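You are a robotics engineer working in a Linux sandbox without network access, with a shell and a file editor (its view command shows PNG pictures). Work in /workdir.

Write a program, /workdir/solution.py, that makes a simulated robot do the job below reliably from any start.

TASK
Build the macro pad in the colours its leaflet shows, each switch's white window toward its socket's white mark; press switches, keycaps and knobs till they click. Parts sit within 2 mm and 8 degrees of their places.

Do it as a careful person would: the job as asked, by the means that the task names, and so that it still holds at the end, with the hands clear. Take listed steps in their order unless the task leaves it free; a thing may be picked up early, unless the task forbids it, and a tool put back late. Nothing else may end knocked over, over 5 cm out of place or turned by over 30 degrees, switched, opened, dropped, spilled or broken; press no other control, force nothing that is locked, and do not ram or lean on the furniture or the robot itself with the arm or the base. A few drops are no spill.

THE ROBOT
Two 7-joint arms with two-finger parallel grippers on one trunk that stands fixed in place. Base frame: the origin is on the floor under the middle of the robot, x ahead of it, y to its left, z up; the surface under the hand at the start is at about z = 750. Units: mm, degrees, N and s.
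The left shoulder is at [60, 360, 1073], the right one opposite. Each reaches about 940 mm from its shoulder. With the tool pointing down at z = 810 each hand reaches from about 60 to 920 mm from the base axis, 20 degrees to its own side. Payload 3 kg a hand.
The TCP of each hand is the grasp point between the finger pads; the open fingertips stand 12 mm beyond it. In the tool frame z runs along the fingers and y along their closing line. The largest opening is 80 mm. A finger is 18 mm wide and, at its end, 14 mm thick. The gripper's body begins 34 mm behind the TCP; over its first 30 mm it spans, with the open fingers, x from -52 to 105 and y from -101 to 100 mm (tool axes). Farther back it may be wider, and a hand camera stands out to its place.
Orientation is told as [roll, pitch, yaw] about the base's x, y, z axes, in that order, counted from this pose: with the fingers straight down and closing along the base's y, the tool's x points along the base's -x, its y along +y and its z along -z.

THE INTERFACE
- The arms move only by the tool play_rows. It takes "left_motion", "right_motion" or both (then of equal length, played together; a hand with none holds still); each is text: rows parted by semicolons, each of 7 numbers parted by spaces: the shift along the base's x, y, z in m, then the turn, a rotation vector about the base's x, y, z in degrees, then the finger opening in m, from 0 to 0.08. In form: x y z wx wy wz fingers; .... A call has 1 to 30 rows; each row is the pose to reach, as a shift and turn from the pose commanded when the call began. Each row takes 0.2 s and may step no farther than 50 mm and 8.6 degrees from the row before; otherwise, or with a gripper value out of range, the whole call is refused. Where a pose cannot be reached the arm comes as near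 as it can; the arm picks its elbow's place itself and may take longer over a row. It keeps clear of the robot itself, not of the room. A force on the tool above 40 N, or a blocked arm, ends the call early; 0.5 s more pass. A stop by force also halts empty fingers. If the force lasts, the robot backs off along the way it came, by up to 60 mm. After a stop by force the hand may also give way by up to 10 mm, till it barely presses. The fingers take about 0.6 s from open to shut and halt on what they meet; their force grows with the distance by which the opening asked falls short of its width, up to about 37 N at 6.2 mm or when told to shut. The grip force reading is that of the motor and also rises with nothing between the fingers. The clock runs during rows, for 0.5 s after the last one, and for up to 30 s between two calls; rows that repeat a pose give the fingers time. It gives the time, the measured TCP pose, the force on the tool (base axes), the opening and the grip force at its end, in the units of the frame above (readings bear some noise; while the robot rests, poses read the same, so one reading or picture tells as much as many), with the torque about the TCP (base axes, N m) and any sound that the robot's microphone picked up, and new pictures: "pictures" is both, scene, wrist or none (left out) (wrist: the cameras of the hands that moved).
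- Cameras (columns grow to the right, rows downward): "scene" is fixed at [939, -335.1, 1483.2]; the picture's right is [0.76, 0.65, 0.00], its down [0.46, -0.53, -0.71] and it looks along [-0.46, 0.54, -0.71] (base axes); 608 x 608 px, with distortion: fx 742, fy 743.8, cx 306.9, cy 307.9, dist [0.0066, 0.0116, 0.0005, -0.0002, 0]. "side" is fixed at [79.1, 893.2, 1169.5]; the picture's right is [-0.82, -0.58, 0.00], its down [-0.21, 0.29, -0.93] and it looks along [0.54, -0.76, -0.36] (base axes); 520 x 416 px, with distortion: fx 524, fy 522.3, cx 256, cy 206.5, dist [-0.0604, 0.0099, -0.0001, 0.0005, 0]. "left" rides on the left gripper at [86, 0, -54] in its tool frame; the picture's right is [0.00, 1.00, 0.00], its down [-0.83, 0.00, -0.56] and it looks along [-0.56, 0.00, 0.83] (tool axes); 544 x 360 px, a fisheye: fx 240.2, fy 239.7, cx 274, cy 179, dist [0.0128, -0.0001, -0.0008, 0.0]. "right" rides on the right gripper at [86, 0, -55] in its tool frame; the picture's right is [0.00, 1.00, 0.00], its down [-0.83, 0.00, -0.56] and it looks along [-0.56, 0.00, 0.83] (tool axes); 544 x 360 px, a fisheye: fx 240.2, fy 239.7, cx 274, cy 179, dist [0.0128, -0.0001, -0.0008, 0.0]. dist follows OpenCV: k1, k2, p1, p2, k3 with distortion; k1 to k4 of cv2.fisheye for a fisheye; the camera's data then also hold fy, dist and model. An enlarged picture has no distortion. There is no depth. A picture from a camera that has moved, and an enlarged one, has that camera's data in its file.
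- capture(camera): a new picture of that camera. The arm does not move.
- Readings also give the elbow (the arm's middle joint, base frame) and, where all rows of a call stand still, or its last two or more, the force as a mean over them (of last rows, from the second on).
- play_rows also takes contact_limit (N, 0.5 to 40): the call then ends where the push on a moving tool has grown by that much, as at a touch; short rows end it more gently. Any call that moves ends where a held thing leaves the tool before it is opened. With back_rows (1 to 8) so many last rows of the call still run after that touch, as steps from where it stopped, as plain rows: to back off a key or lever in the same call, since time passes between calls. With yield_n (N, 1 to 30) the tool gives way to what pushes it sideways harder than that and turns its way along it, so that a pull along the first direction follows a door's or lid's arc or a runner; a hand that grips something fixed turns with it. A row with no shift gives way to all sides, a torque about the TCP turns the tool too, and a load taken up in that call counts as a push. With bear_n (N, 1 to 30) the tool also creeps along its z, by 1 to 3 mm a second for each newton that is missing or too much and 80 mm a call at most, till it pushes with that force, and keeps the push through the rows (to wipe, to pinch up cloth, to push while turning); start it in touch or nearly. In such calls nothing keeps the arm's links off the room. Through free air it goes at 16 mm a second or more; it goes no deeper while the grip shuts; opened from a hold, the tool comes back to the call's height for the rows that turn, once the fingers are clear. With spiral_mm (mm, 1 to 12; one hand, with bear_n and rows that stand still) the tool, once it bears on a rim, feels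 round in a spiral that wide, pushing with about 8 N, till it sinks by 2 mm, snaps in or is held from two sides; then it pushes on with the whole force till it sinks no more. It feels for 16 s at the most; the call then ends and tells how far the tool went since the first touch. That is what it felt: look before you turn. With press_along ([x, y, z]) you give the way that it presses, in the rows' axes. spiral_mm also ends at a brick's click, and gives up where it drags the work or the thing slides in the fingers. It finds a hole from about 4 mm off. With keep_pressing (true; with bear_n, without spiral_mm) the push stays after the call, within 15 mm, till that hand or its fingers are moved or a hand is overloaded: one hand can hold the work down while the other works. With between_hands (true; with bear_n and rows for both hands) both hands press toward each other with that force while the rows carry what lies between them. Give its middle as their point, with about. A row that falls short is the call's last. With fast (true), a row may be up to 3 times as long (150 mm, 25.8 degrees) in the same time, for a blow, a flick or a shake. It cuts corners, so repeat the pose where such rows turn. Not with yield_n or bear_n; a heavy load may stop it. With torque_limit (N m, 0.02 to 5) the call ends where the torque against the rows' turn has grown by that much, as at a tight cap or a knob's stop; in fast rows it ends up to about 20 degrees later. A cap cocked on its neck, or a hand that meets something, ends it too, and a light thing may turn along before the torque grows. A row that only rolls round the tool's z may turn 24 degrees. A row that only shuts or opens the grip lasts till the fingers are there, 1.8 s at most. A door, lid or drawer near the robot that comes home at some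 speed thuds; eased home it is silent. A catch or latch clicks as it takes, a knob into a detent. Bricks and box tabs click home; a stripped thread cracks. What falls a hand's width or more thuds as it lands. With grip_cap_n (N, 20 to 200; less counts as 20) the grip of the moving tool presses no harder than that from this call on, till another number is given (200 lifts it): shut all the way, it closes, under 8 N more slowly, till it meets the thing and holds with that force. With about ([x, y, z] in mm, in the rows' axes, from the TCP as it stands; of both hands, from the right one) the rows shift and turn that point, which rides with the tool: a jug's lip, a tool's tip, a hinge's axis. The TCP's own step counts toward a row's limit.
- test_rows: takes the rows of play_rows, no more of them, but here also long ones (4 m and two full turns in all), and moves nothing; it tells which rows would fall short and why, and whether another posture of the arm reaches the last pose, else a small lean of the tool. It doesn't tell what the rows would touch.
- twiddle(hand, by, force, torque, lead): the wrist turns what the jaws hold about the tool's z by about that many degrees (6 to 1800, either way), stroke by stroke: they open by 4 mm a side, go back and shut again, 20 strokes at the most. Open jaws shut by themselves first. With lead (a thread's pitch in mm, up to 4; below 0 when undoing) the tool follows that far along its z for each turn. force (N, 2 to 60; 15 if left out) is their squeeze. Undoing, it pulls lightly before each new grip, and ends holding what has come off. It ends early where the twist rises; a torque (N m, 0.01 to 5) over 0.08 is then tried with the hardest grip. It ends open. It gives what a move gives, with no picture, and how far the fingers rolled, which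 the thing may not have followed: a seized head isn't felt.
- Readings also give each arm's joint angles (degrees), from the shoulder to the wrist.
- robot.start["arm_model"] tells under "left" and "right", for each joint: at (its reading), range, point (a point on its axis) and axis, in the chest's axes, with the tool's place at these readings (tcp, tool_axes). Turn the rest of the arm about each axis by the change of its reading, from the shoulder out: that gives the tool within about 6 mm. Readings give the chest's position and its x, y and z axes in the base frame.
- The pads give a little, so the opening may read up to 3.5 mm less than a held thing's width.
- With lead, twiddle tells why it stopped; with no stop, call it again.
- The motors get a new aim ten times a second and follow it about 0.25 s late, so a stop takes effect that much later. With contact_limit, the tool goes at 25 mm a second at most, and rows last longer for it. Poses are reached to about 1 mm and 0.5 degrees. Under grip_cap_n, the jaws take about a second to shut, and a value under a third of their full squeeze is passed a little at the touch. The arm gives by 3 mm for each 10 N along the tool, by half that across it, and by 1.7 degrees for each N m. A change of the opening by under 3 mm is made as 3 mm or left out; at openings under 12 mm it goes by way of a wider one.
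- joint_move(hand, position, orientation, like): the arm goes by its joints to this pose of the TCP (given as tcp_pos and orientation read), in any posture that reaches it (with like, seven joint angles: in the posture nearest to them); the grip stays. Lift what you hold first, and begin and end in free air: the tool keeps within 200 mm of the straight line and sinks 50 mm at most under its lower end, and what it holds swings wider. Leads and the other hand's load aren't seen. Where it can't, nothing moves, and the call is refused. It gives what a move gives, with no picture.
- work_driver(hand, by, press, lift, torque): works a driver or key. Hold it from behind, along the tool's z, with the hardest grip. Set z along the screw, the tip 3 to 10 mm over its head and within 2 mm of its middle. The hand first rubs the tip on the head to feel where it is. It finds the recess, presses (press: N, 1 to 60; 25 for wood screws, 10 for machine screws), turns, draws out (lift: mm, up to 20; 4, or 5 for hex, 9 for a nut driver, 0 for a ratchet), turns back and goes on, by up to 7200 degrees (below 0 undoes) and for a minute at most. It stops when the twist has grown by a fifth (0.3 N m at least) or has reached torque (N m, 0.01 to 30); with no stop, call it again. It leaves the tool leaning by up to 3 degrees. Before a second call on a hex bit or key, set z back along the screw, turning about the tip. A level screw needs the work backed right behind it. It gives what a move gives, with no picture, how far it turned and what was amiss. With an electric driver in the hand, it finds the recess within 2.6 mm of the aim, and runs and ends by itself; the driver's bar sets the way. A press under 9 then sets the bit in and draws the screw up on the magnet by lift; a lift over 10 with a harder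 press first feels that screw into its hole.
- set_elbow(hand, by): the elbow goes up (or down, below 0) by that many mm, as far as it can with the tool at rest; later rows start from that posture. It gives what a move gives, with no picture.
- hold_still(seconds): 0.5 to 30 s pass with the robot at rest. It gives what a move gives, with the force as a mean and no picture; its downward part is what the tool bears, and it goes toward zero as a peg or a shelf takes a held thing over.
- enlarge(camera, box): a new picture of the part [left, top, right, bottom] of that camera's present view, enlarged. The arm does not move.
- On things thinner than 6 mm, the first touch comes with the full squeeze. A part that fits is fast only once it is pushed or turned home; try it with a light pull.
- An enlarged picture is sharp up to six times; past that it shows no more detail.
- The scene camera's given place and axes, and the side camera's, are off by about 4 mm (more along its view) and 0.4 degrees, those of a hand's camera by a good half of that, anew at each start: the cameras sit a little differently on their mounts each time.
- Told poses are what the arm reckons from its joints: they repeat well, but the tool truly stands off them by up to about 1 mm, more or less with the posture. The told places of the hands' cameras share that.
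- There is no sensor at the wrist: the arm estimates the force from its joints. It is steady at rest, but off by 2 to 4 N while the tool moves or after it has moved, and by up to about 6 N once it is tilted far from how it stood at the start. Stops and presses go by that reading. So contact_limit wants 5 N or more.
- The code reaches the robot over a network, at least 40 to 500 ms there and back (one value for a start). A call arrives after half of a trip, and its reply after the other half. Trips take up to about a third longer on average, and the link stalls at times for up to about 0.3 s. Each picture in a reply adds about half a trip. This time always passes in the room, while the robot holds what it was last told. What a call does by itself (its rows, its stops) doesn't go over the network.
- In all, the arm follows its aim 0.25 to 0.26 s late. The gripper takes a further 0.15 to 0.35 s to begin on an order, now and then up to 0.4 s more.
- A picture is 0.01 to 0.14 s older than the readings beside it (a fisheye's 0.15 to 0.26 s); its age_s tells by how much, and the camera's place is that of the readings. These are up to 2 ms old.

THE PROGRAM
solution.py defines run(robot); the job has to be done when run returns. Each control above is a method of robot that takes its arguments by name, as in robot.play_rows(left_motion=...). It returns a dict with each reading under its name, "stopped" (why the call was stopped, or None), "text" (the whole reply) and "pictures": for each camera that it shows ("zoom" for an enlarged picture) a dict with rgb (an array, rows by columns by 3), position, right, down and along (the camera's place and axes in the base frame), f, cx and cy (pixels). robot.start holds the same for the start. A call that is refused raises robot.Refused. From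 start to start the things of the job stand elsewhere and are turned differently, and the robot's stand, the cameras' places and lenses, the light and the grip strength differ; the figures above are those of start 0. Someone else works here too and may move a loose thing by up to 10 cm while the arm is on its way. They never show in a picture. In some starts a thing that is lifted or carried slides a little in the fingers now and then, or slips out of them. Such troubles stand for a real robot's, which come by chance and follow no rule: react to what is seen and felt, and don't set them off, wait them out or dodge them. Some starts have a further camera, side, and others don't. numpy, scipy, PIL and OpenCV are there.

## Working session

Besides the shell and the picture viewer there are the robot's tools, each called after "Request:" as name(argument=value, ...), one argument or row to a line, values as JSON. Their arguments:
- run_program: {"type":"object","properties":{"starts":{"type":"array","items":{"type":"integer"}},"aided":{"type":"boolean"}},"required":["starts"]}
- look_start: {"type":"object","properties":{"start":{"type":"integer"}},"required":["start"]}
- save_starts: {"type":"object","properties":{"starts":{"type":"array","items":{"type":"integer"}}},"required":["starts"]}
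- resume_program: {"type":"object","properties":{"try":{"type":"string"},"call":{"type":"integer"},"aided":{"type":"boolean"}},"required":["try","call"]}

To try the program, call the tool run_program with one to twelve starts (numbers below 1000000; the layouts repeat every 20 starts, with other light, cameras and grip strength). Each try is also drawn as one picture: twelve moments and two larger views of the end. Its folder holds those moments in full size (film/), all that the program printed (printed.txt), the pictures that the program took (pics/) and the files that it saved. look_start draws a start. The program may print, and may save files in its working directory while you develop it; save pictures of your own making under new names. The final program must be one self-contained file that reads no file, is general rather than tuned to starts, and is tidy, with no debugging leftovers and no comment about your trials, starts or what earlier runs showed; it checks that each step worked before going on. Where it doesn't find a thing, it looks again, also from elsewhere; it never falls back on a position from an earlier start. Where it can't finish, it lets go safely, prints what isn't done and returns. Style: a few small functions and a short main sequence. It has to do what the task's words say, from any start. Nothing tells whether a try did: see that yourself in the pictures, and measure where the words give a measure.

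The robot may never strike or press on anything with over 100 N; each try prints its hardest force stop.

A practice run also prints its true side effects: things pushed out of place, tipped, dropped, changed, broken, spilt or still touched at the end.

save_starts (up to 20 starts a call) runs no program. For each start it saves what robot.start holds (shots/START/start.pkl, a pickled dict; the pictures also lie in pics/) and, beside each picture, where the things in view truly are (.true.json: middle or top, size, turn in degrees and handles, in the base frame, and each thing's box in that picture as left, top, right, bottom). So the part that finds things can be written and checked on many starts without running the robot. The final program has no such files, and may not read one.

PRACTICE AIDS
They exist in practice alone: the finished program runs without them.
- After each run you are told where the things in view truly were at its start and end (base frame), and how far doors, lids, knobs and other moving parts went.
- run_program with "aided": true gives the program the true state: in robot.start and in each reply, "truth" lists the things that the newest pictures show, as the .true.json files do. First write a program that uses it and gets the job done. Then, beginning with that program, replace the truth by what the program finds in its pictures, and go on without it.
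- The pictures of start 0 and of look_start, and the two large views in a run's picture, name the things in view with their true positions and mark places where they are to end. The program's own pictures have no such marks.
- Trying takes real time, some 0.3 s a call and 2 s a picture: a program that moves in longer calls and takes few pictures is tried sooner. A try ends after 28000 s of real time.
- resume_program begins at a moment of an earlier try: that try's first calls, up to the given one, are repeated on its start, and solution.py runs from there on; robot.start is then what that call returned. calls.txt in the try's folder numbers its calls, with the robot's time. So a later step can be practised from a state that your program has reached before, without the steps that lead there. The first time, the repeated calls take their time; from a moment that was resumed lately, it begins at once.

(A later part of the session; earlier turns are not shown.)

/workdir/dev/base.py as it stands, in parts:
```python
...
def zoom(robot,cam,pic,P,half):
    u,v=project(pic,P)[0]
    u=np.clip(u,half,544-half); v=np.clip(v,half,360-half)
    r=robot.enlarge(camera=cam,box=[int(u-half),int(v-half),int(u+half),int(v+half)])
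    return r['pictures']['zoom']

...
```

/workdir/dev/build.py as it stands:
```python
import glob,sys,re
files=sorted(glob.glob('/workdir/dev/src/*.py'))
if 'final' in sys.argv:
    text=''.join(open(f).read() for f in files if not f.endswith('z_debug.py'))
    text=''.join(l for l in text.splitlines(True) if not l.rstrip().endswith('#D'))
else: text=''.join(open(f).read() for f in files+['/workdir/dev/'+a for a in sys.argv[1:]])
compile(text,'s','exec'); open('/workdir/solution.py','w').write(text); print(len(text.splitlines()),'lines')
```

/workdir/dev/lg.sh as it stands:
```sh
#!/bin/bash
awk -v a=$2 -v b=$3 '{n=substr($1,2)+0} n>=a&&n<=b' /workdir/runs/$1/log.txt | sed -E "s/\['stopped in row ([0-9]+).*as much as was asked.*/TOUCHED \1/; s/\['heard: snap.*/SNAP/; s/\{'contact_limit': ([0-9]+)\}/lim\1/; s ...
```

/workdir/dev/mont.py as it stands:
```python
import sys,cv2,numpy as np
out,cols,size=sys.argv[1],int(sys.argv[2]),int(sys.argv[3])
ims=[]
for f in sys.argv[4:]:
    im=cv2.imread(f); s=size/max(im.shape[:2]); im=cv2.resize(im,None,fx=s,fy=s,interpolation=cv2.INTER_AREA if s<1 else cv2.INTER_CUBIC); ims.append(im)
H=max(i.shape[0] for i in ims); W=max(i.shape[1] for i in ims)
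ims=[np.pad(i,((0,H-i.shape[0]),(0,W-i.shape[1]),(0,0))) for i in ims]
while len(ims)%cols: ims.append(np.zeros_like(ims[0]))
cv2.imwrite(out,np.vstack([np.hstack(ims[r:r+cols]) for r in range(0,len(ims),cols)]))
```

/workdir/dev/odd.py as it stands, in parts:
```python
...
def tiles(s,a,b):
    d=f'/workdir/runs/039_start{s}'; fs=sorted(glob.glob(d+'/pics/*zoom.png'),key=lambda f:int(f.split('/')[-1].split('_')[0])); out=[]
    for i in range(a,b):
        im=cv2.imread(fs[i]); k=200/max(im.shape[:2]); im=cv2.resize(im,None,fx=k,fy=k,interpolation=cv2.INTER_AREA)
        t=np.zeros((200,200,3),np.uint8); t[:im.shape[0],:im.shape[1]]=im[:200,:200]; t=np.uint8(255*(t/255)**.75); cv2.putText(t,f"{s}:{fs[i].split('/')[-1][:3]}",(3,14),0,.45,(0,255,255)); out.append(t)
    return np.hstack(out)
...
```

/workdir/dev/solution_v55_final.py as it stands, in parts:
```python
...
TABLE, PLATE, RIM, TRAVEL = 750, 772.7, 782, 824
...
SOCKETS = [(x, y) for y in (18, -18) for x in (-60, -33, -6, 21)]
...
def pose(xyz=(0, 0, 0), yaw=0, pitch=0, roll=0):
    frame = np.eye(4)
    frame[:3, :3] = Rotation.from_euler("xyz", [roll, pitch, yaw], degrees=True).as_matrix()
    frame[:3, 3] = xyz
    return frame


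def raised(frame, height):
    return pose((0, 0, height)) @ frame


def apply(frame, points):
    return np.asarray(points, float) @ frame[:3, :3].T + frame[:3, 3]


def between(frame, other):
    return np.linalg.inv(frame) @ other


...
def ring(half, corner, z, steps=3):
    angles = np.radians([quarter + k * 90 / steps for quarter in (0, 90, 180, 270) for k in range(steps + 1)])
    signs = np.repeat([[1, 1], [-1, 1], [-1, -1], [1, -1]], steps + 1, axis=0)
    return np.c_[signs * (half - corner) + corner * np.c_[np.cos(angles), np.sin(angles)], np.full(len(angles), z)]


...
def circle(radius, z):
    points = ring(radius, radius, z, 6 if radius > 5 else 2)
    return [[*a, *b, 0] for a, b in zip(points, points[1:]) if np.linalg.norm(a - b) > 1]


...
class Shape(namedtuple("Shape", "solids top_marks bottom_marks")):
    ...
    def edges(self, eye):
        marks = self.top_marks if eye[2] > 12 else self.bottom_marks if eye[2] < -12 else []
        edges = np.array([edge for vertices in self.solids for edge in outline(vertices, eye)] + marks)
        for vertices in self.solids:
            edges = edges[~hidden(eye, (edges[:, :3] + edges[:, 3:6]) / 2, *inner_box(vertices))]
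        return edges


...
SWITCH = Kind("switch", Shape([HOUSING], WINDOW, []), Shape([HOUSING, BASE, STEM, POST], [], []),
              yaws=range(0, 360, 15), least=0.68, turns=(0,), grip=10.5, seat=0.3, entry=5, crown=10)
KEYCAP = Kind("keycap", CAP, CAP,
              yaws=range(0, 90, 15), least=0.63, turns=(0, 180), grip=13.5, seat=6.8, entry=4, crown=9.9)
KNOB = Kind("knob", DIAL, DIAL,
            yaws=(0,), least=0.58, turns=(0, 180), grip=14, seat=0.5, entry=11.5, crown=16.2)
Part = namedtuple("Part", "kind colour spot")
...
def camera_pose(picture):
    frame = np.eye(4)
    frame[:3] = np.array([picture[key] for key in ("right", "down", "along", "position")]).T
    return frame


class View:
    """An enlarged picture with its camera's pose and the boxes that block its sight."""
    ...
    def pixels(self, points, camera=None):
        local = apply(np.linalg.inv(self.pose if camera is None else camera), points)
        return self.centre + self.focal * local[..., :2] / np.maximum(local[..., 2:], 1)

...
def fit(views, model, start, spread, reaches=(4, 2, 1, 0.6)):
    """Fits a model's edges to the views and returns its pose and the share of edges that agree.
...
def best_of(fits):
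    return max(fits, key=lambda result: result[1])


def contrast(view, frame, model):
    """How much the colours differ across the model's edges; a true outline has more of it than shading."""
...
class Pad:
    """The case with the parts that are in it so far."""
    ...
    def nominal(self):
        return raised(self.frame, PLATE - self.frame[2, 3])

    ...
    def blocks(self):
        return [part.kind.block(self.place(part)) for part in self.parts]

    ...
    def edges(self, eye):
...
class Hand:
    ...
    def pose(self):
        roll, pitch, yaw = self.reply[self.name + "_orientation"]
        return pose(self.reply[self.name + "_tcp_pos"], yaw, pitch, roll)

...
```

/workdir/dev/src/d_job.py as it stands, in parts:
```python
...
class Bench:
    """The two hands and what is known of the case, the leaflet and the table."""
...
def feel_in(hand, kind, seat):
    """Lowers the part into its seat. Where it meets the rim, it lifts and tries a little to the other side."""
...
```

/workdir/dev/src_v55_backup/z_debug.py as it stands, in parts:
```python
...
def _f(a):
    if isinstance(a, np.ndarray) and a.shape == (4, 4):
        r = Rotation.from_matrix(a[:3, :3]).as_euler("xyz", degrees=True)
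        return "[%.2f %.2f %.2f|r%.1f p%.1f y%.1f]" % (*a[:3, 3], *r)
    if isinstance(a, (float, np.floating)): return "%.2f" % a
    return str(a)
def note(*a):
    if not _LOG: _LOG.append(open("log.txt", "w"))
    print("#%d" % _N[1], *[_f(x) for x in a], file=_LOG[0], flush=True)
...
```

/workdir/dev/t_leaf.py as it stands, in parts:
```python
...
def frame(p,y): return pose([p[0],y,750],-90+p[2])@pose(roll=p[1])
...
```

View /workdir/dev/m.png

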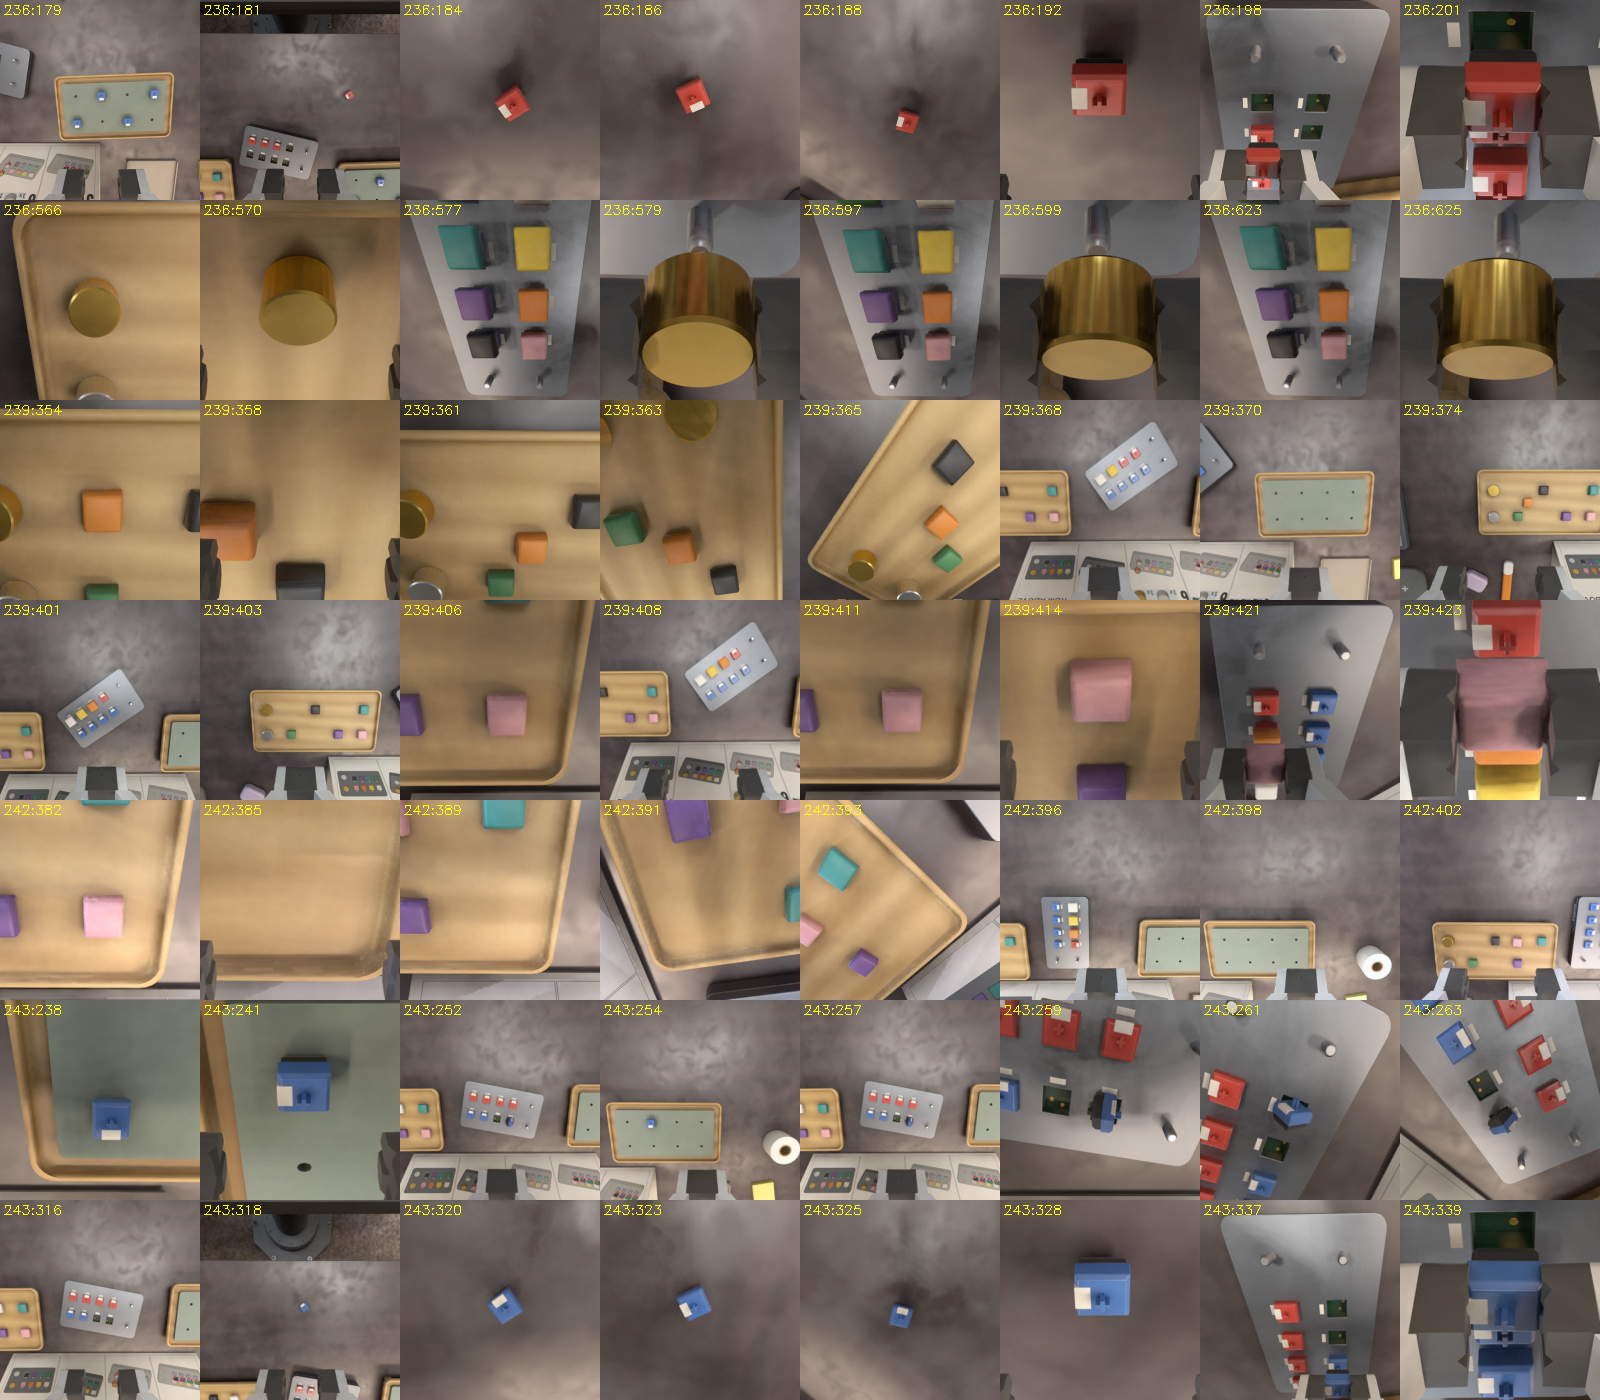

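View /workdir/dev/m2.png

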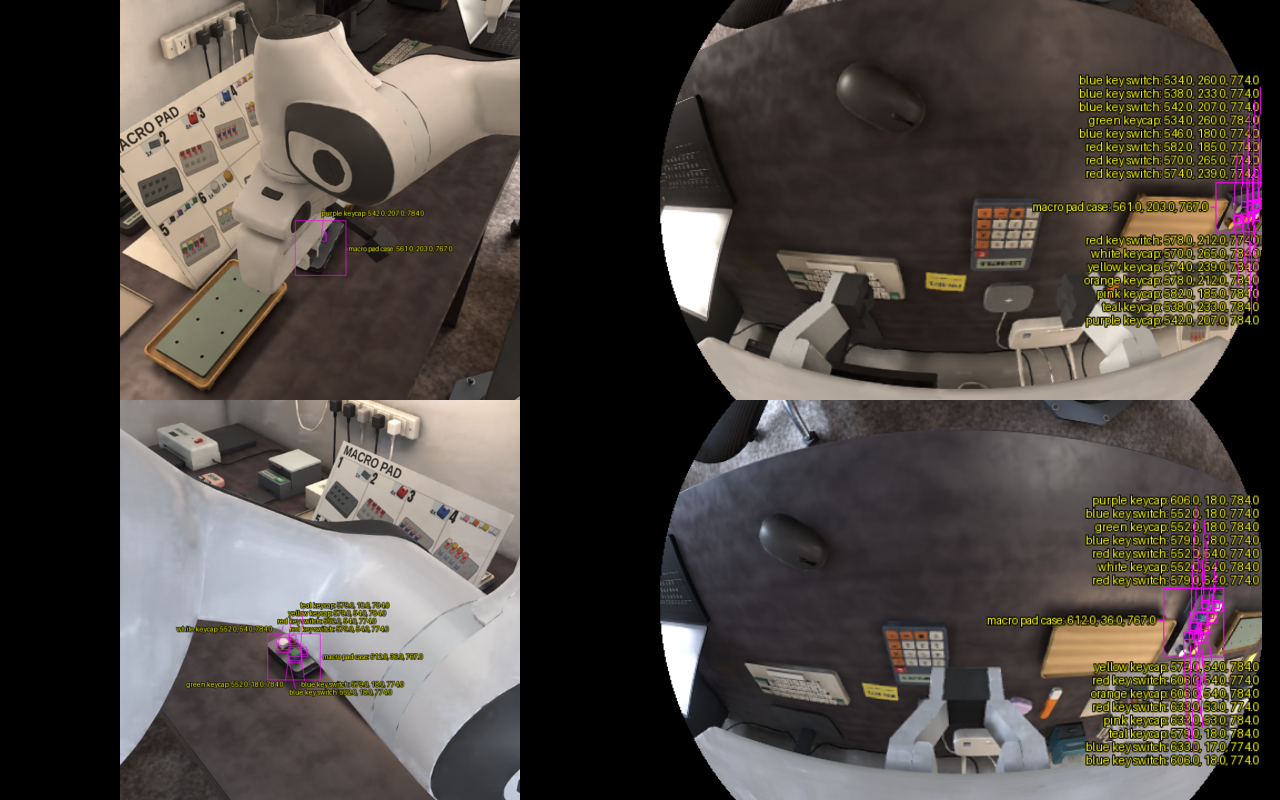

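```bash
cd /workdir && for s in 236 240 242; do tail -1 runs/039_start$s/calls.txt; done; cat > solution.py <<'E'
import numpy as np, cv2
def run(robot):
    t=[x for x in robot.capture(camera="left").get("truth",[])+robot.capture(camera="scene").get("truth",[]) if "case" in x["name"]][0]["centre"]
    p=np.array(robot.start["left_tcp_pos"]); d=(np.array([t[0]-30,t[1],860])-p)/1000
    robot.play_rows(left_motion="; ".join("%f %f %f 0 0 0 0.08"%tuple(d*min(k/16,1)) for k in range(1,19)))
    cv2.imwrite("final.png",robot.enlarge(camera="left",box=[140,20,410,240])["pictures"]["zoom"]["rgb"][...,::-1])
E
```

```text
636 1028.0 s play_rows
563 821.3 s play_rows
538 936.4 s play_rows
```

Request:
resume_program(
  try="039_start240",
  call=563,
  aided=true,
)

```text
start 240: the program ran to its end; ended at 826 s after 4 calls; force stops 0; side effects: none; picture: runs/040_start240/film.png
truly, at the start (base frame, mm): macro pad case middle [561.0, 205.0, 767.0], turned -81.0 degrees; red key switch middle [621.0, 530.0, 788.0], turned -90.0 degrees; white keycap middle [569.0, 14.0, 779.0], turned -90.0 degrees; red key switch middle [569.0, 480.0, 788.0], turned -90.0 degrees; yellow keycap middle [621.0, -35.0, 779.0], turned -90.0 degrees; red key switch middle [621.0, 430.0, 788.0], turned -90.0 degrees; orange keycap middle [569.0, -84.0, 779.0], turned -90.0 degrees; red key switch middle [569.0, 380.0, 788.0], turned -90.0 degrees; pink keycap middle [621.0, 63.0, 779.0], turned -90.0 degrees; blue key switch middle [569.0, 530.0, 788.0], turned -90.0 degrees; green keycap middle [621.0, -84.0, 779.0], turned -90.0 degrees; blue key switch middle [621.0, 480.0, 788.0], turned -90.0 degrees; teal keycap middle [569.0, 63.0, 779.0], turned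 -90.0 degrees; blue key switch middle [569.0, 430.0, 788.0], turned -90.0 degrees; purple keycap middle [621.0, 14.0, 779.0], turned -90.0 degrees; blue key switch middle [621.0, 380.0, 788.0], turned -90.0 degrees
truly, at the end (base frame, mm): macro pad case middle [561.0, 203.0, 767.0], turned -82.0 degrees; red key switch middle [578.0, 212.0, 774.0], turned -82.0 degrees; white keycap middle [570.0, 265.0, 784.0], turned -171.0 degrees; red key switch middle [574.0, 239.0, 774.0], turned -82.0 degrees; yellow keycap middle [574.0, 239.0, 784.0], turned -172.0 degrees; red key switch middle [570.0, 265.0, 774.0], turned -82.0 degrees; orange keycap middle [578.0, 212.0, 784.0], turned -82.0 degrees; red key switch middle [582.0, 185.0, 774.0], turned -82.0 degrees; pink keycap middle [582.0, 185.0, 784.0], turned -82.0 degrees; blue key switch middle [546.0, 180.0, 774.0], turned -82.0 degrees; green keycap middle [534.0, 260.0, 784.0], turned -82.0 degrees; blue key switch middle [542.0, 207.0, 774.0], turned -81.0 degrees; teal keycap middle [538.0, 233.0, 784.0], turned -82.0 degrees; blue key switch middle [538.0, 233.0, 774.0], turned -82.0 degrees; purple keycap middle [542.0, 207.0, 784.0], turned -172.0 degrees; blue key switch middle [534.0, 260.0, 774.0], turned -82.0 degrees
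```

Request:
resume_program(
  try="039_start242",
  call=538,
  aided=true,
)

```text
start 242: the program ran to its end; ended at 942 s after 4 calls; force stops 0; side effects: none; picture: runs/041_start242/film.png
truly, at the start (base frame, mm): macro pad case middle [612.0, 36.0, 767.0], turned -1.0 degrees; red key switch middle [671.0, 380.0, 788.0], turned -90.0 degrees; white keycap middle [623.0, -132.0, 779.0], turned -90.0 degrees; red key switch middle [619.0, 330.0, 788.0], turned -90.0 degrees; yellow keycap middle [675.0, -181.0, 779.0], turned -90.0 degrees; red key switch middle [671.0, 280.0, 788.0], turned -90.0 degrees; orange keycap middle [623.0, -230.0, 779.0], turned -90.0 degrees; red key switch middle [619.0, 230.0, 788.0], turned -90.0 degrees; pink keycap middle [675.0, -83.0, 779.0], turned -90.0 degrees; blue key switch middle [619.0, 380.0, 788.0], turned -90.0 degrees; green keycap middle [675.0, -230.0, 779.0], turned -90.0 degrees; blue key switch middle [671.0, 330.0, 788.0], turned -90.0 degrees; teal keycap middle [623.0, -83.0, 779.0], turned -90.0 degrees; blue key switch middle [619.0, 280.0, 788.0], turned -90.0 degrees; purple keycap middle [675.0, -132.0, 779.0], turned -90.0 degrees; blue key switch middle [671.0, 230.0, 788.0], turned -90.0 degrees
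truly, at the end (base frame, mm): macro pad case middle [612.0, 36.0, 767.0], turned -1.0 degrees; red key switch middle [579.0, 54.0, 774.0], turned -1.0 degrees; white keycap middle [552.0, 54.0, 784.0], turned -90.0 degrees; red key switch middle [552.0, 54.0, 774.0], turned -1.0 degrees; yellow keycap middle [579.0, 54.0, 784.0], turned -91.0 degrees; red key switch middle [606.0, 54.0, 774.0], turned -1.0 degrees; orange keycap middle [606.0, 54.0, 784.0], turned 179.0 degrees; red key switch middle [633.0, 53.0, 774.0], turned -1.0 degrees; pink keycap middle [633.0, 53.0, 784.0], turned -90.0 degrees; blue key switch middle [579.0, 18.0, 774.0], turned -1.0 degrees; green keycap middle [552.0, 18.0, 784.0], turned 180.0 degrees; blue key switch middle [552.0, 18.0, 774.0], turned 0.0 degrees; teal keycap middle [579.0, 18.0, 784.0], turned 179.0 degrees; blue key switch middle [633.0, 17.0, 774.0], turned -1.0 degrees; purple keycap middle [606.0, 18.0, 784.0], turned -91.0 degrees; blue key switch middle [606.0, 18.0, 774.0], turned -1.0 degrees
```

Request:
resume_program(
  try="039_start236",
  call=636,
  aided=true,
)

```text
start 236: the program ran to its end; ended at 1033 s after 4 calls; force stops 0; side effects: none; picture: runs/042_start236/film.png
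truly, at the start (base frame, mm): macro pad case middle [466.0, 1.0, 767.0], turned 75.0 degrees; red key switch middle [573.0, 325.0, 788.0], turned -88.0 degrees; white keycap middle [519.0, -186.0, 779.0], turned -90.0 degrees; red key switch middle [522.0, 273.0, 788.0], turned -88.0 degrees; yellow keycap middle [571.0, -235.0, 779.0], turned -90.0 degrees; red key switch middle [576.0, 225.0, 788.0], turned -88.0 degrees; orange keycap middle [519.0, -284.0, 779.0], turned -90.0 degrees; red key switch middle [526.0, 173.0, 788.0], turned -88.0 degrees; pink keycap middle [571.0, -137.0, 779.0], turned -90.0 degrees; blue key switch middle [521.0, 323.0, 788.0], turned -88.0 degrees; green keycap middle [571.0, -284.0, 779.0], turned -90.0 degrees; blue key switch middle [574.0, 275.0, 788.0], turned -88.0 degrees; teal keycap middle [519.0, -137.0, 779.0], turned -90.0 degrees; blue key switch middle [524.0, 223.0, 788.0], turned -88.0 degrees; purple keycap middle [571.0, -186.0, 779.0], turned -90.0 degrees; blue key switch middle [578.0, 175.0, 788.0], turned -88.0 degrees
truly, at the end (base frame, mm): macro pad case middle [468.0, 2.0, 767.0], turned 76.0 degrees; red key switch middle [442.0, -26.0, 774.0], turned 76.0 degrees; white keycap middle [436.0, -52.0, 784.0], turned -103.0 degrees; red key switch middle [436.0, -52.0, 774.0], turned 76.0 degrees; yellow keycap middle [442.0, -26.0, 784.0], turned -13.0 degrees; red key switch middle [449.0, 0.0, 774.0], turned 76.0 degrees; orange keycap middle [449.0, 0.0, 784.0], turned -104.0 degrees; red key switch middle [456.0, 26.0, 774.0], turned 76.0 degrees; pink keycap middle [456.0, 26.0, 784.0], turned -13.0 degrees; blue key switch middle [491.0, 18.0, 774.0], turned 76.0 degrees; green keycap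 middle [471.0, -61.0, 784.0], turned -103.0 degrees; blue key switch middle [471.0, -61.0, 774.0], turned 76.0 degrees; teal keycap middle [477.0, -35.0, 784.0], turned -103.0 degrees; blue key switch middle [477.0, -35.0, 774.0], turned 76.0 degrees; purple keycap middle [484.0, -9.0, 784.0], turned -13.0 degrees; blue key switch middle [484.0, -9.0, 774.0], turned 76.0 degrees
```

```bash
cd /workdir/dev && cp solution_v55_final.py ../solution.py && python mont.py m.png 3 540 ../runs/04[012]_start*/final.png
```

```text
(no output)
```

View /workdir/dev/m.png

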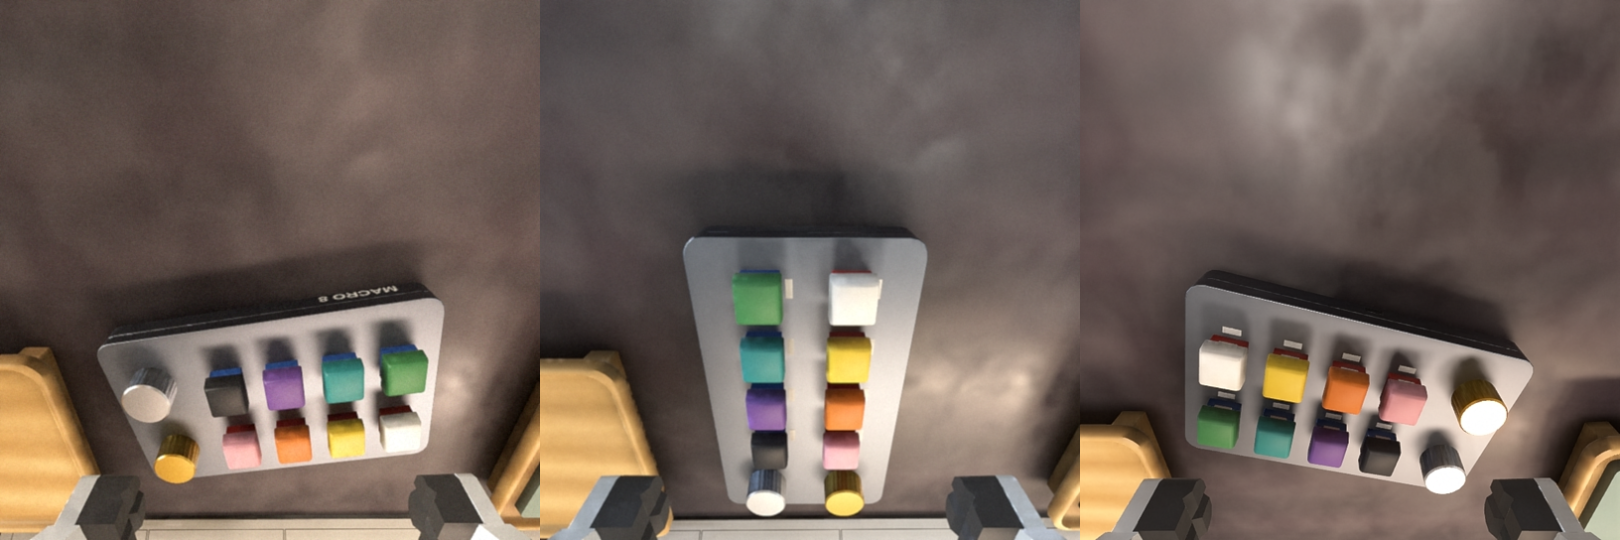

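```bash
cd /workdir/dev && cat > t_236.py <<'E'
import json,glob,numpy as np,cv2
exec(open('solution_v55_final.py').read())
np.set_printoptions(suppress=True,precision=2)
D='/workdir/runs/039_start236/pics/'
def F(a): return "[%.2f %.2f %.2f|r%.1f p%.1f y%.1f]" % (*a[:3, 3], *Rotation.from_matrix(a[:3, :3]).as_euler("xyz", degrees=True))
N=sorted(int(f.split('/')[-1].split('_')[0]) for f in glob.glob(D+'*zoom.png'))
E=[int(l.split()[0]) for l in open(D+'../calls.txt') if 'enlarge' in l]; print([(n,e) for n,e in zip(N,E) if n>555])
def load(n,corr=np.eye(4),gap=80,blocks=()):
    j=json.load(open(D+'%03d_zoom.json'%n)); j['rgb']=cv2.imread(D+'%03d_zoom.png'%n)[...,::-1]
    cam=camera_pose(j); m=np.eye(4); m[:3]=np.array([[0,1,0],[.826,0,.564],[.564,0,-.826],[-86,0,55]]).T; hp=cam@np.linalg.inv(m)
    fingers=[(hp @ pose(yaw=yaw) @ pose((0, gap / 2, 0)), np.array(low), np.array(high)) for yaw in (0, 180) for low, high in (((-10, 1, -12.5), (10, 16, 16)), ((-13, 10, 8), (13, 45, 50)))]
    v=View(j,corr,fingers+list(blocks)); v.hand=hp; return v
pad=Pad(); vs=[load(n) for n in N[2:6]]
fr,q=fit(vs,pad,pose((466,1,PLATE),75),[5,5,.14,0,0,3,4,4,4,.3,.3,.3],(7,5,3,1.5,.8)); corr=between(vs[0].told,vs[0].pose); print(F(fr),q,F(corr))
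pad.frame=fr; pad.parts=[Part(k,'x',s) for k in (SWITCH,KEYCAP) for s in SOCKETS]
ims=[]
for t,h in ((577,579),(597,599),(623,625),(668,670)):
    v=load(t,corr,21.2,pad.blocks()); f,q=fit([v],pad,pad.nominal(),[4,4,.5,0,0,3],(5,3,1.5,.8)); pad.frame=f; print('track',F(f),round(q,2),apply(f,(58,22,0)))
    v=load(h,corr,21.2); held=pose((0,0,-14))
    fits=[fit([v],KNOB.standing,raised(v.hand@held,-s),[.3,.3,1,0,.7],(1.2,.8)) for s in (0,1.5,3,4.5,6)]
    f,q=max(fits,key=lambda r:r[1]+4*contrast(v,r[0],KNOB.standing)); print('  hand',F(v.hand),'\n  held',F(between(v.hand,f)),round(q,2))
    g,q=best_of(fit([v],KNOB.standing,v.hand@pose((0,0,-6),0,p)@pose((0,0,-8)),[1,.5,1,0,5],(1.2,.8,.5)) for p in range(-20,21,5)); print('  free',F(between(v.hand,g)),round(q,2),F(g))
    im=v.rgb.astype(np.uint8).copy()
    for fr_,c in ((f,(255,0,255)),(g,(0,255,0))):
        for e in KNOB.standing.edges(between(fr_,v.pose)[:3,3]): a,b=v.pixels(apply(fr_,e[:6].reshape(2,3))); cv2.line(im,tuple(np.int32(a*16)),tuple(np.int32((a+b)*8)),c,1,cv2.LINE_AA,4)
    sh=pad.frame@pose((58,22 if h<660 else -22,0))
    for z in (0,12):
        for p in v.pixels(apply(sh,ring(3,3,z,6))): cv2.circle(im,tuple(np.int32(p)),1,(0,255,255),-1)
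    ims.append(cv2.resize(im,(440,440))[...,::-1])
cv2.imwrite('m.png',np.hstack(ims))
E
python t_236.py; sed -n '540,600p' ../runs/039_start236/calls.txt | awk '{printf "%s:%s%s ", $1,$2,substr($4,1,1)}'
```

```text
[(562, 509), (564, 511), (566, 513), (570, 516), (577, 523), (579, 525), (597, 543), (599, 545), (623, 568), (625, 570), (653, 597), (655, 599), (657, 601), (660, 604), (668, 612), (670, 614)]
[466.28 1.14 772.79|r0.0 p0.0 y76.3] 0.8745707187602902 [0.01 1.10 -2.56|r0.0 p0.6 y-0.8]
track [468.85 4.14 772.69|r0.0 p0.0 y77.1] 0.91 [460.31  65.59 772.69]
  hand [460.19 65.71 807.19|r-0.4 p0.1 y77.1] 
  held [-0.01 -0.00 -13.39|r0.0 p-0.5 y0.0] 0.84
  free [-0.79 0.00 -12.96|r0.0 p-0.1 y0.0] 0.81 [460.08 64.89 794.24|r-0.4 p0.0 y77.1]
track [468.51 3.86 772.58|r0.0 p0.0 y77.1] 0.88 [460.    65.31 772.58]
  hand [459.80 65.51 807.34|r0.2 p-0.0 y76.6] 
  held [-0.01 -0.07 -14.41|r0.0 p0.4 y-0.0] 0.48
  free [-1.25 0.01 -13.49|r-0.0 p11.9 y-0.0] 0.84 [459.47 64.31 793.85|r0.2 p11.9 y76.7]
track [468.81 1.98 772.62|r0.0 p0.0 y77.2] 0.9 [460.21  63.41 772.62]
  hand [461.60 61.81 806.96|r-0.1 p0.3 y77.1] 
  held [-0.04 0.10 -14.66|r-0.0 p0.0 y0.0] 0.47
  free [-2.15 -0.05 -12.73|r-0.0 p15.2 y-0.0] 0.86 [461.18 59.63 794.25|r-0.1 p15.5 y77.1]
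track [468.85 0.50 772.93|r0.0 p0.0 y76.9] 0.85 [460.6   61.98 772.93]
  hand [504.75 51.81 806.41|r0.0 p0.0 y76.8] 
  held [-0.00 -0.06 -13.61|r-0.0 p-0.4 y-0.0] 0.4
  free [2.11 0.15 -13.03|r0.0 p-7.9 y0.0] 0.54 [505.08 53.89 793.37|r0.0 p-7.9 y76.8]
540:895.0p 541:896.1p 542:897.3p 543:897.5e 544:899.6p 545:899.8e 546:901.0p 547:903.8p 548:905.1p 549:906.1p 550:907.2p 551:908.5p 552:909.8p 553:910.9p 554:911.9p 555:913.4p 556:914.7p 557:915.7p 558:916.8p 559:918.3p 560:919.6p 561:920.6p 562:921.7p 563:923.2p 564:924.4p 565:925.5p 566:926.5p 567:927.8p 568:927.9e 569:930.1p 570:930.3e 571:931.5p 572:932.5p 573:935.2p 574:936.4p 575:937.5p 576:938.5p 577:940.1p 578:941.4p 579:942.5p 580:943.5p 581:944.9p 582:946.2p 583:947.2p 584:948.3p 585:949.8p 586:951.1p 587:952.1p 588:953.2p 589:954.8p 590:956.5p 591:957.5p 592:958.8p 593:961.4p 594:963.2p 595:964.5p 596:967.5p 597:967.7e 598:972.0p 599:972.1e 600:974.8p 
```

View /workdir/dev/m.png

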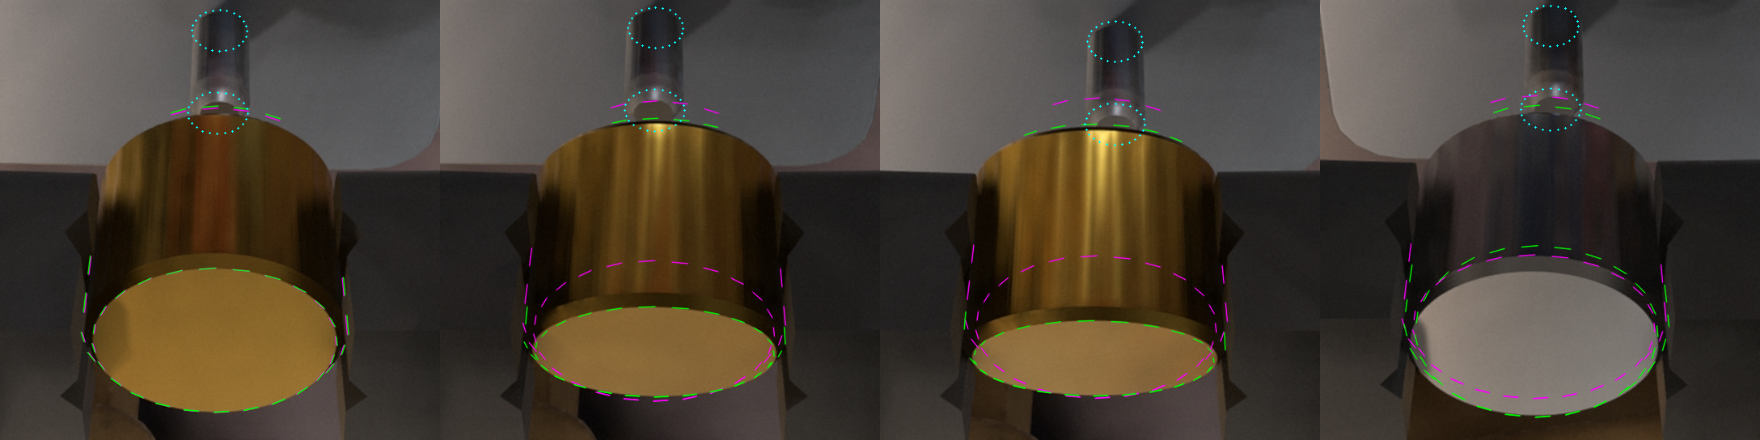

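```bash
cd /workdir/dev && cat > x_knob.py <<'E'

def _run(robot):
    b = Bench(robot); h = b.right; h.opening = 0
    frame = pose((468.85, 4.14, 772.69), 77.1); seat = frame @ pose((58, 22, .5)) @ np.linalg.inv(pose((0, 0, -13.39), 0, -.5))
    h.aim = raised(frame @ pose((58, 22, 14.5)), 20.5)
    note("seat", seat, h.pose); note("IN", feel_in(h, KNOB, seat))
E
python build.py x_knob.py
```

```text
1245 lines
```

Request:
resume_program(
  try="039_start236",
  call=525,
  aided=true,
)

```text
start 236: the program ran to its end; ended at 900 s after 21 calls; force stops 0; side effects: mp knob gold is still touched; picture: runs/043_start236/film.png
truly, at the start (base frame, mm): macro pad case middle [466.0, 1.0, 767.0], turned 75.0 degrees; red key switch middle [573.0, 325.0, 788.0], turned -88.0 degrees; white keycap middle [519.0, -186.0, 779.0], turned -90.0 degrees; red key switch middle [522.0, 273.0, 788.0], turned -88.0 degrees; yellow keycap middle [571.0, -235.0, 779.0], turned -90.0 degrees; red key switch middle [576.0, 225.0, 788.0], turned -88.0 degrees; orange keycap middle [519.0, -284.0, 779.0], turned -90.0 degrees; red key switch middle [526.0, 173.0, 788.0], turned -88.0 degrees; pink keycap middle [571.0, -137.0, 779.0], turned -90.0 degrees; blue key switch middle [521.0, 323.0, 788.0], turned -88.0 degrees; green keycap middle [571.0, -284.0, 779.0], turned -90.0 degrees; blue key switch middle [574.0, 275.0, 788.0], turned -88.0 degrees; teal keycap middle [519.0, -137.0, 779.0], turned -90.0 degrees; blue key switch middle [524.0, 223.0, 788.0], turned -88.0 degrees; purple keycap middle [571.0, -186.0, 779.0], turned -90.0 degrees; blue key switch middle [578.0, 175.0, 788.0], turned -88.0 degrees
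truly, at the end (base frame, mm): macro pad case middle [467.0, 4.0, 767.0], turned 76.0 degrees; red key switch middle [441.0, -23.0, 774.0], turned 76.0 degrees; white keycap middle [435.0, -49.0, 784.0], turned -104.0 degrees; red key switch middle [435.0, -49.0, 774.0], turned 75.0 degrees; yellow keycap middle [441.0, -23.0, 784.0], turned -13.0 degrees; red key switch middle [448.0, 3.0, 774.0], turned 76.0 degrees; orange keycap middle [448.0, 3.0, 784.0], turned -104.0 degrees; red key switch middle [455.0, 29.0, 774.0], turned 75.0 degrees; pink keycap middle [455.0, 29.0, 784.0], turned -13.0 degrees; blue key switch middle [490.0, 20.0, 774.0], turned 75.0 degrees; green keycap middle [469.0, -58.0, 784.0], turned -103.0 degrees; blue key switch middle [469.0, -58.0, 774.0], turned 75.0 degrees; teal keycap middle [476.0, -32.0, 784.0], turned -104.0 degrees; blue key switch middle [476.0, -32.0, 774.0], turned 75.0 degrees; purple keycap middle [483.0, -6.0, 784.0], turned -13.0 degrees; blue key switch middle [483.0, -6.0, 774.0], turned 75.0 degrees
```

```bash
cd /workdir/dev && cp solution_v55_final.py ../solution.py; ./lg.sh 043_start236 0 40 170; echo; grep -h "TOUCH knob" ../runs/03[125]_start*/log.txt | awk '{print $4, $5,$6}' | tr -d '[' | awk '{printf "%s(%s,%s) ", $1,$2,$3}'
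```

```text
#0 seat [460.38 65.7 786.58|r0.0 p0.5 y77.1] [459.9 65.9 808.2|r-0.4 p0.1 y77.2]
#1. r [460.7 66.4 808.1|r0.0 p0.4 y77.2] err [-0.13  1.01  0.41] gap 21.2 F [-0.5, -0.2, 1.2]  
#2. r [460.3 65.2 808.1|r0.0 p0.4 y77.1] err [-0.21  0.51  0.31] gap 21.2 F [-0.1, 0.4, 0.5]  
#3. r [460.1 65.0 791.0|r0.0 p0.4 y77.1] err [-0.41  0.31  7.73] gap 21.4 F [-0.9, -0.3, 1.1] lim7 TOUCHED 12
#3 TOUCH knob 4.42 [-0.78 0.12 4.41|r-0.0 p-0.1 y0.0] 21.4
#4. r [460.3 65.0 793.2|r0.0 p0.4 y77.2] err [ 0.2  0.  -0.8] gap 21.4 F [0.1, 0.2, -0.7]  
#5. r [460.4 65.3 793.2|r-0.3 p0.9 y77.1] err [-0.   -0.96 -0.8 ] gap 21.4 F [-2.9, -4.1, -0.4]  
#6. r [460.5 66.4 793.3|r-0.3 p0.9 y77.1] err [-0.1  -0.82 -0.7 ] gap 21.4 F [-1.0, -5.3, 0.7]  
#7. r [460.8 66.5 792.8|r-0.3 p0.8 y77.1] err [ 0.2  -0.72  8.52] gap 21.4 F [0.6, -4.1, 2.0] lim7 TOUCHED 3
#7 TOUCH knob 6.22 [0.82 -0.23 6.23|r-0.3 p0.3 y0.0] 21.4
#8. r [460.6 67.6 794.9|r-0.3 p0.8 y77.1] err [-0.2  1.1 -0.9] gap 21.4 F [1.6, -1.5, 0.2]  
#9. r [460.0 66.5 795.9|r0.0 p0.2 y77.3] err [-0.3   2.43  0.1 ] gap 21.4 F [1.6, 4.6, -0.1]  
#10. r [459.8 66.1 795.7|r0.0 p0.1 y77.3] err [-0.6   3.36  0.9 ] gap 21.4 F [1.5, 4.6, 0.7]  
#11. r [459.9 65.5 790.9|r0.0 p0.3 y77.2] err [ 0.1  -0.6   7.32] gap 21.4 F [-1.3, 1.6, 0.9] lim7 TOUCHED 6
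#11 TOUCH knob 4.32 [-0.34 0.42 4.32|r-0.0 p-0.2 y0.1] 21.4
#12. r [460.3 64.5 792.5|r0.0 p0.4 y77.2] err [ 0.4 -1.  -1.4] gap 21.4 F [-2.1, 0.9, -1.2]  
#13. r [460.6 64.9 793.4|r0.0 p0.5 y77.1] err [ 0.07 -2.03 -0.5 ] gap 21.4 F [-1.8, -1.5, -2.2]  
#14. r [461.0 65.8 792.7|r0.0 p0.5 y77.1] err [ 0.13 -2.17 -0.3 ] gap 21.4 F [-2.2, -2.4, 0.9]  
#15. r [461.4 66.2 790.7|r0.0 p0.4 y77.2] err [ 0.53 -1.77  6.82] gap 21.4 F [-0.5, -1.6, 2.9] lim7 TOUCHED 4
#15 TOUCH knob 4.12 [0.68 -0.88 4.13|r-0.0 p-0.1 y0.1] 21.4
#16. r [461.4 66.3 793.3|r0.1 p0.5 y77.2] err [ 0.   0.1 -0.4] gap 21.4 F [0.2, -0.1, -0.3]  
#17. r [460.1 66.0 793.5|r0.0 p0.4 y77.2] err [ 0.26  0.66 -0.2 ] gap 21.4 F [1.8, 2.3, -0.9]  
#18. r [460.1 66.0 793.5|r0.0 p0.4 y77.2] err [0.52 1.22 0.  ] gap 21.4 F [1.8, 2.2, -0.9]  
#19. r [459.9 66.0 790.5|r-0.1 p0.1 y77.1] err [0.32 1.22 6.92] gap 21.4 F [0.4, 0.7, 1.5] lim7 TOUCHED 5
#19 TOUCH knob 3.92 [0.15 0.53 3.92|r-0.1 p-0.4 y-0.0] 21.4
#19 IN True

1.27(0.26,-0.12) 1.46(-0.12,0.30) 0.39(0.38,-0.15) 0.81(0.01,-0.17) 2.42(-0.67,0.40) 2.52(0.42,-0.61) 10.12(-0.37,0.30) 10.02(-0.27,0.10) 9.82(0.23,-0.50) 2.32(-0.69,0.60) 7.39(0.00,-0.54) 1.29(-0.11,0.14) 1.06(-0.48,0.01) 0.52(-0.24,-0.16) 0.76(0.55,0.33) 0.94(0.02,-0.35) 0.71(-0.21,0.62) 0.97(-0.26,-0.25) 0.79(-0.64,-0.10) 1.70(-0.28,0.08) 0.75(0.57,-0.56) 0.81(0.58,0.34) 0.76(0.70,-0.50) 1.12(0.11,-0.41) 0.87(0.42,-0.16) 1.02(-0.33,-0.17) 0.89(-0.06,-0.83) 0.65(0.18,0.08) 0.29(0.82,-0.36) 7.87(-0.51,0.24) 1.07(-0.23,-0.40) 1.30(-0.15,0.56) 0.90(0.63,-0.22) 1.41(-0.09,-0.27) 0.73(-0.23,-0.26) 0.99(-0.13,-0.11) 0.95(-0.12,-0.23) 0.56(-0.13,-0.25) 2.49(0.31,0.06) 1.89(-0.15,-0.12) 1.02(-0.20,0.12) 0.86(-0.14,0.23) 1.82(0.04,0.43) 1.47(-0.54,0.24) 1.25(0.01,0.44) 1.21(-0.13,-0.00) 1.08(0.28,-0.39) 1.52(-0.54,-0.12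) 0.96(0.41,-0.20) 0.85(-0.17,-0.44) 1.06(-0.01,-0.46) 1.45(-0.05,-0.22) 0.75(0.58,0.26) 
```

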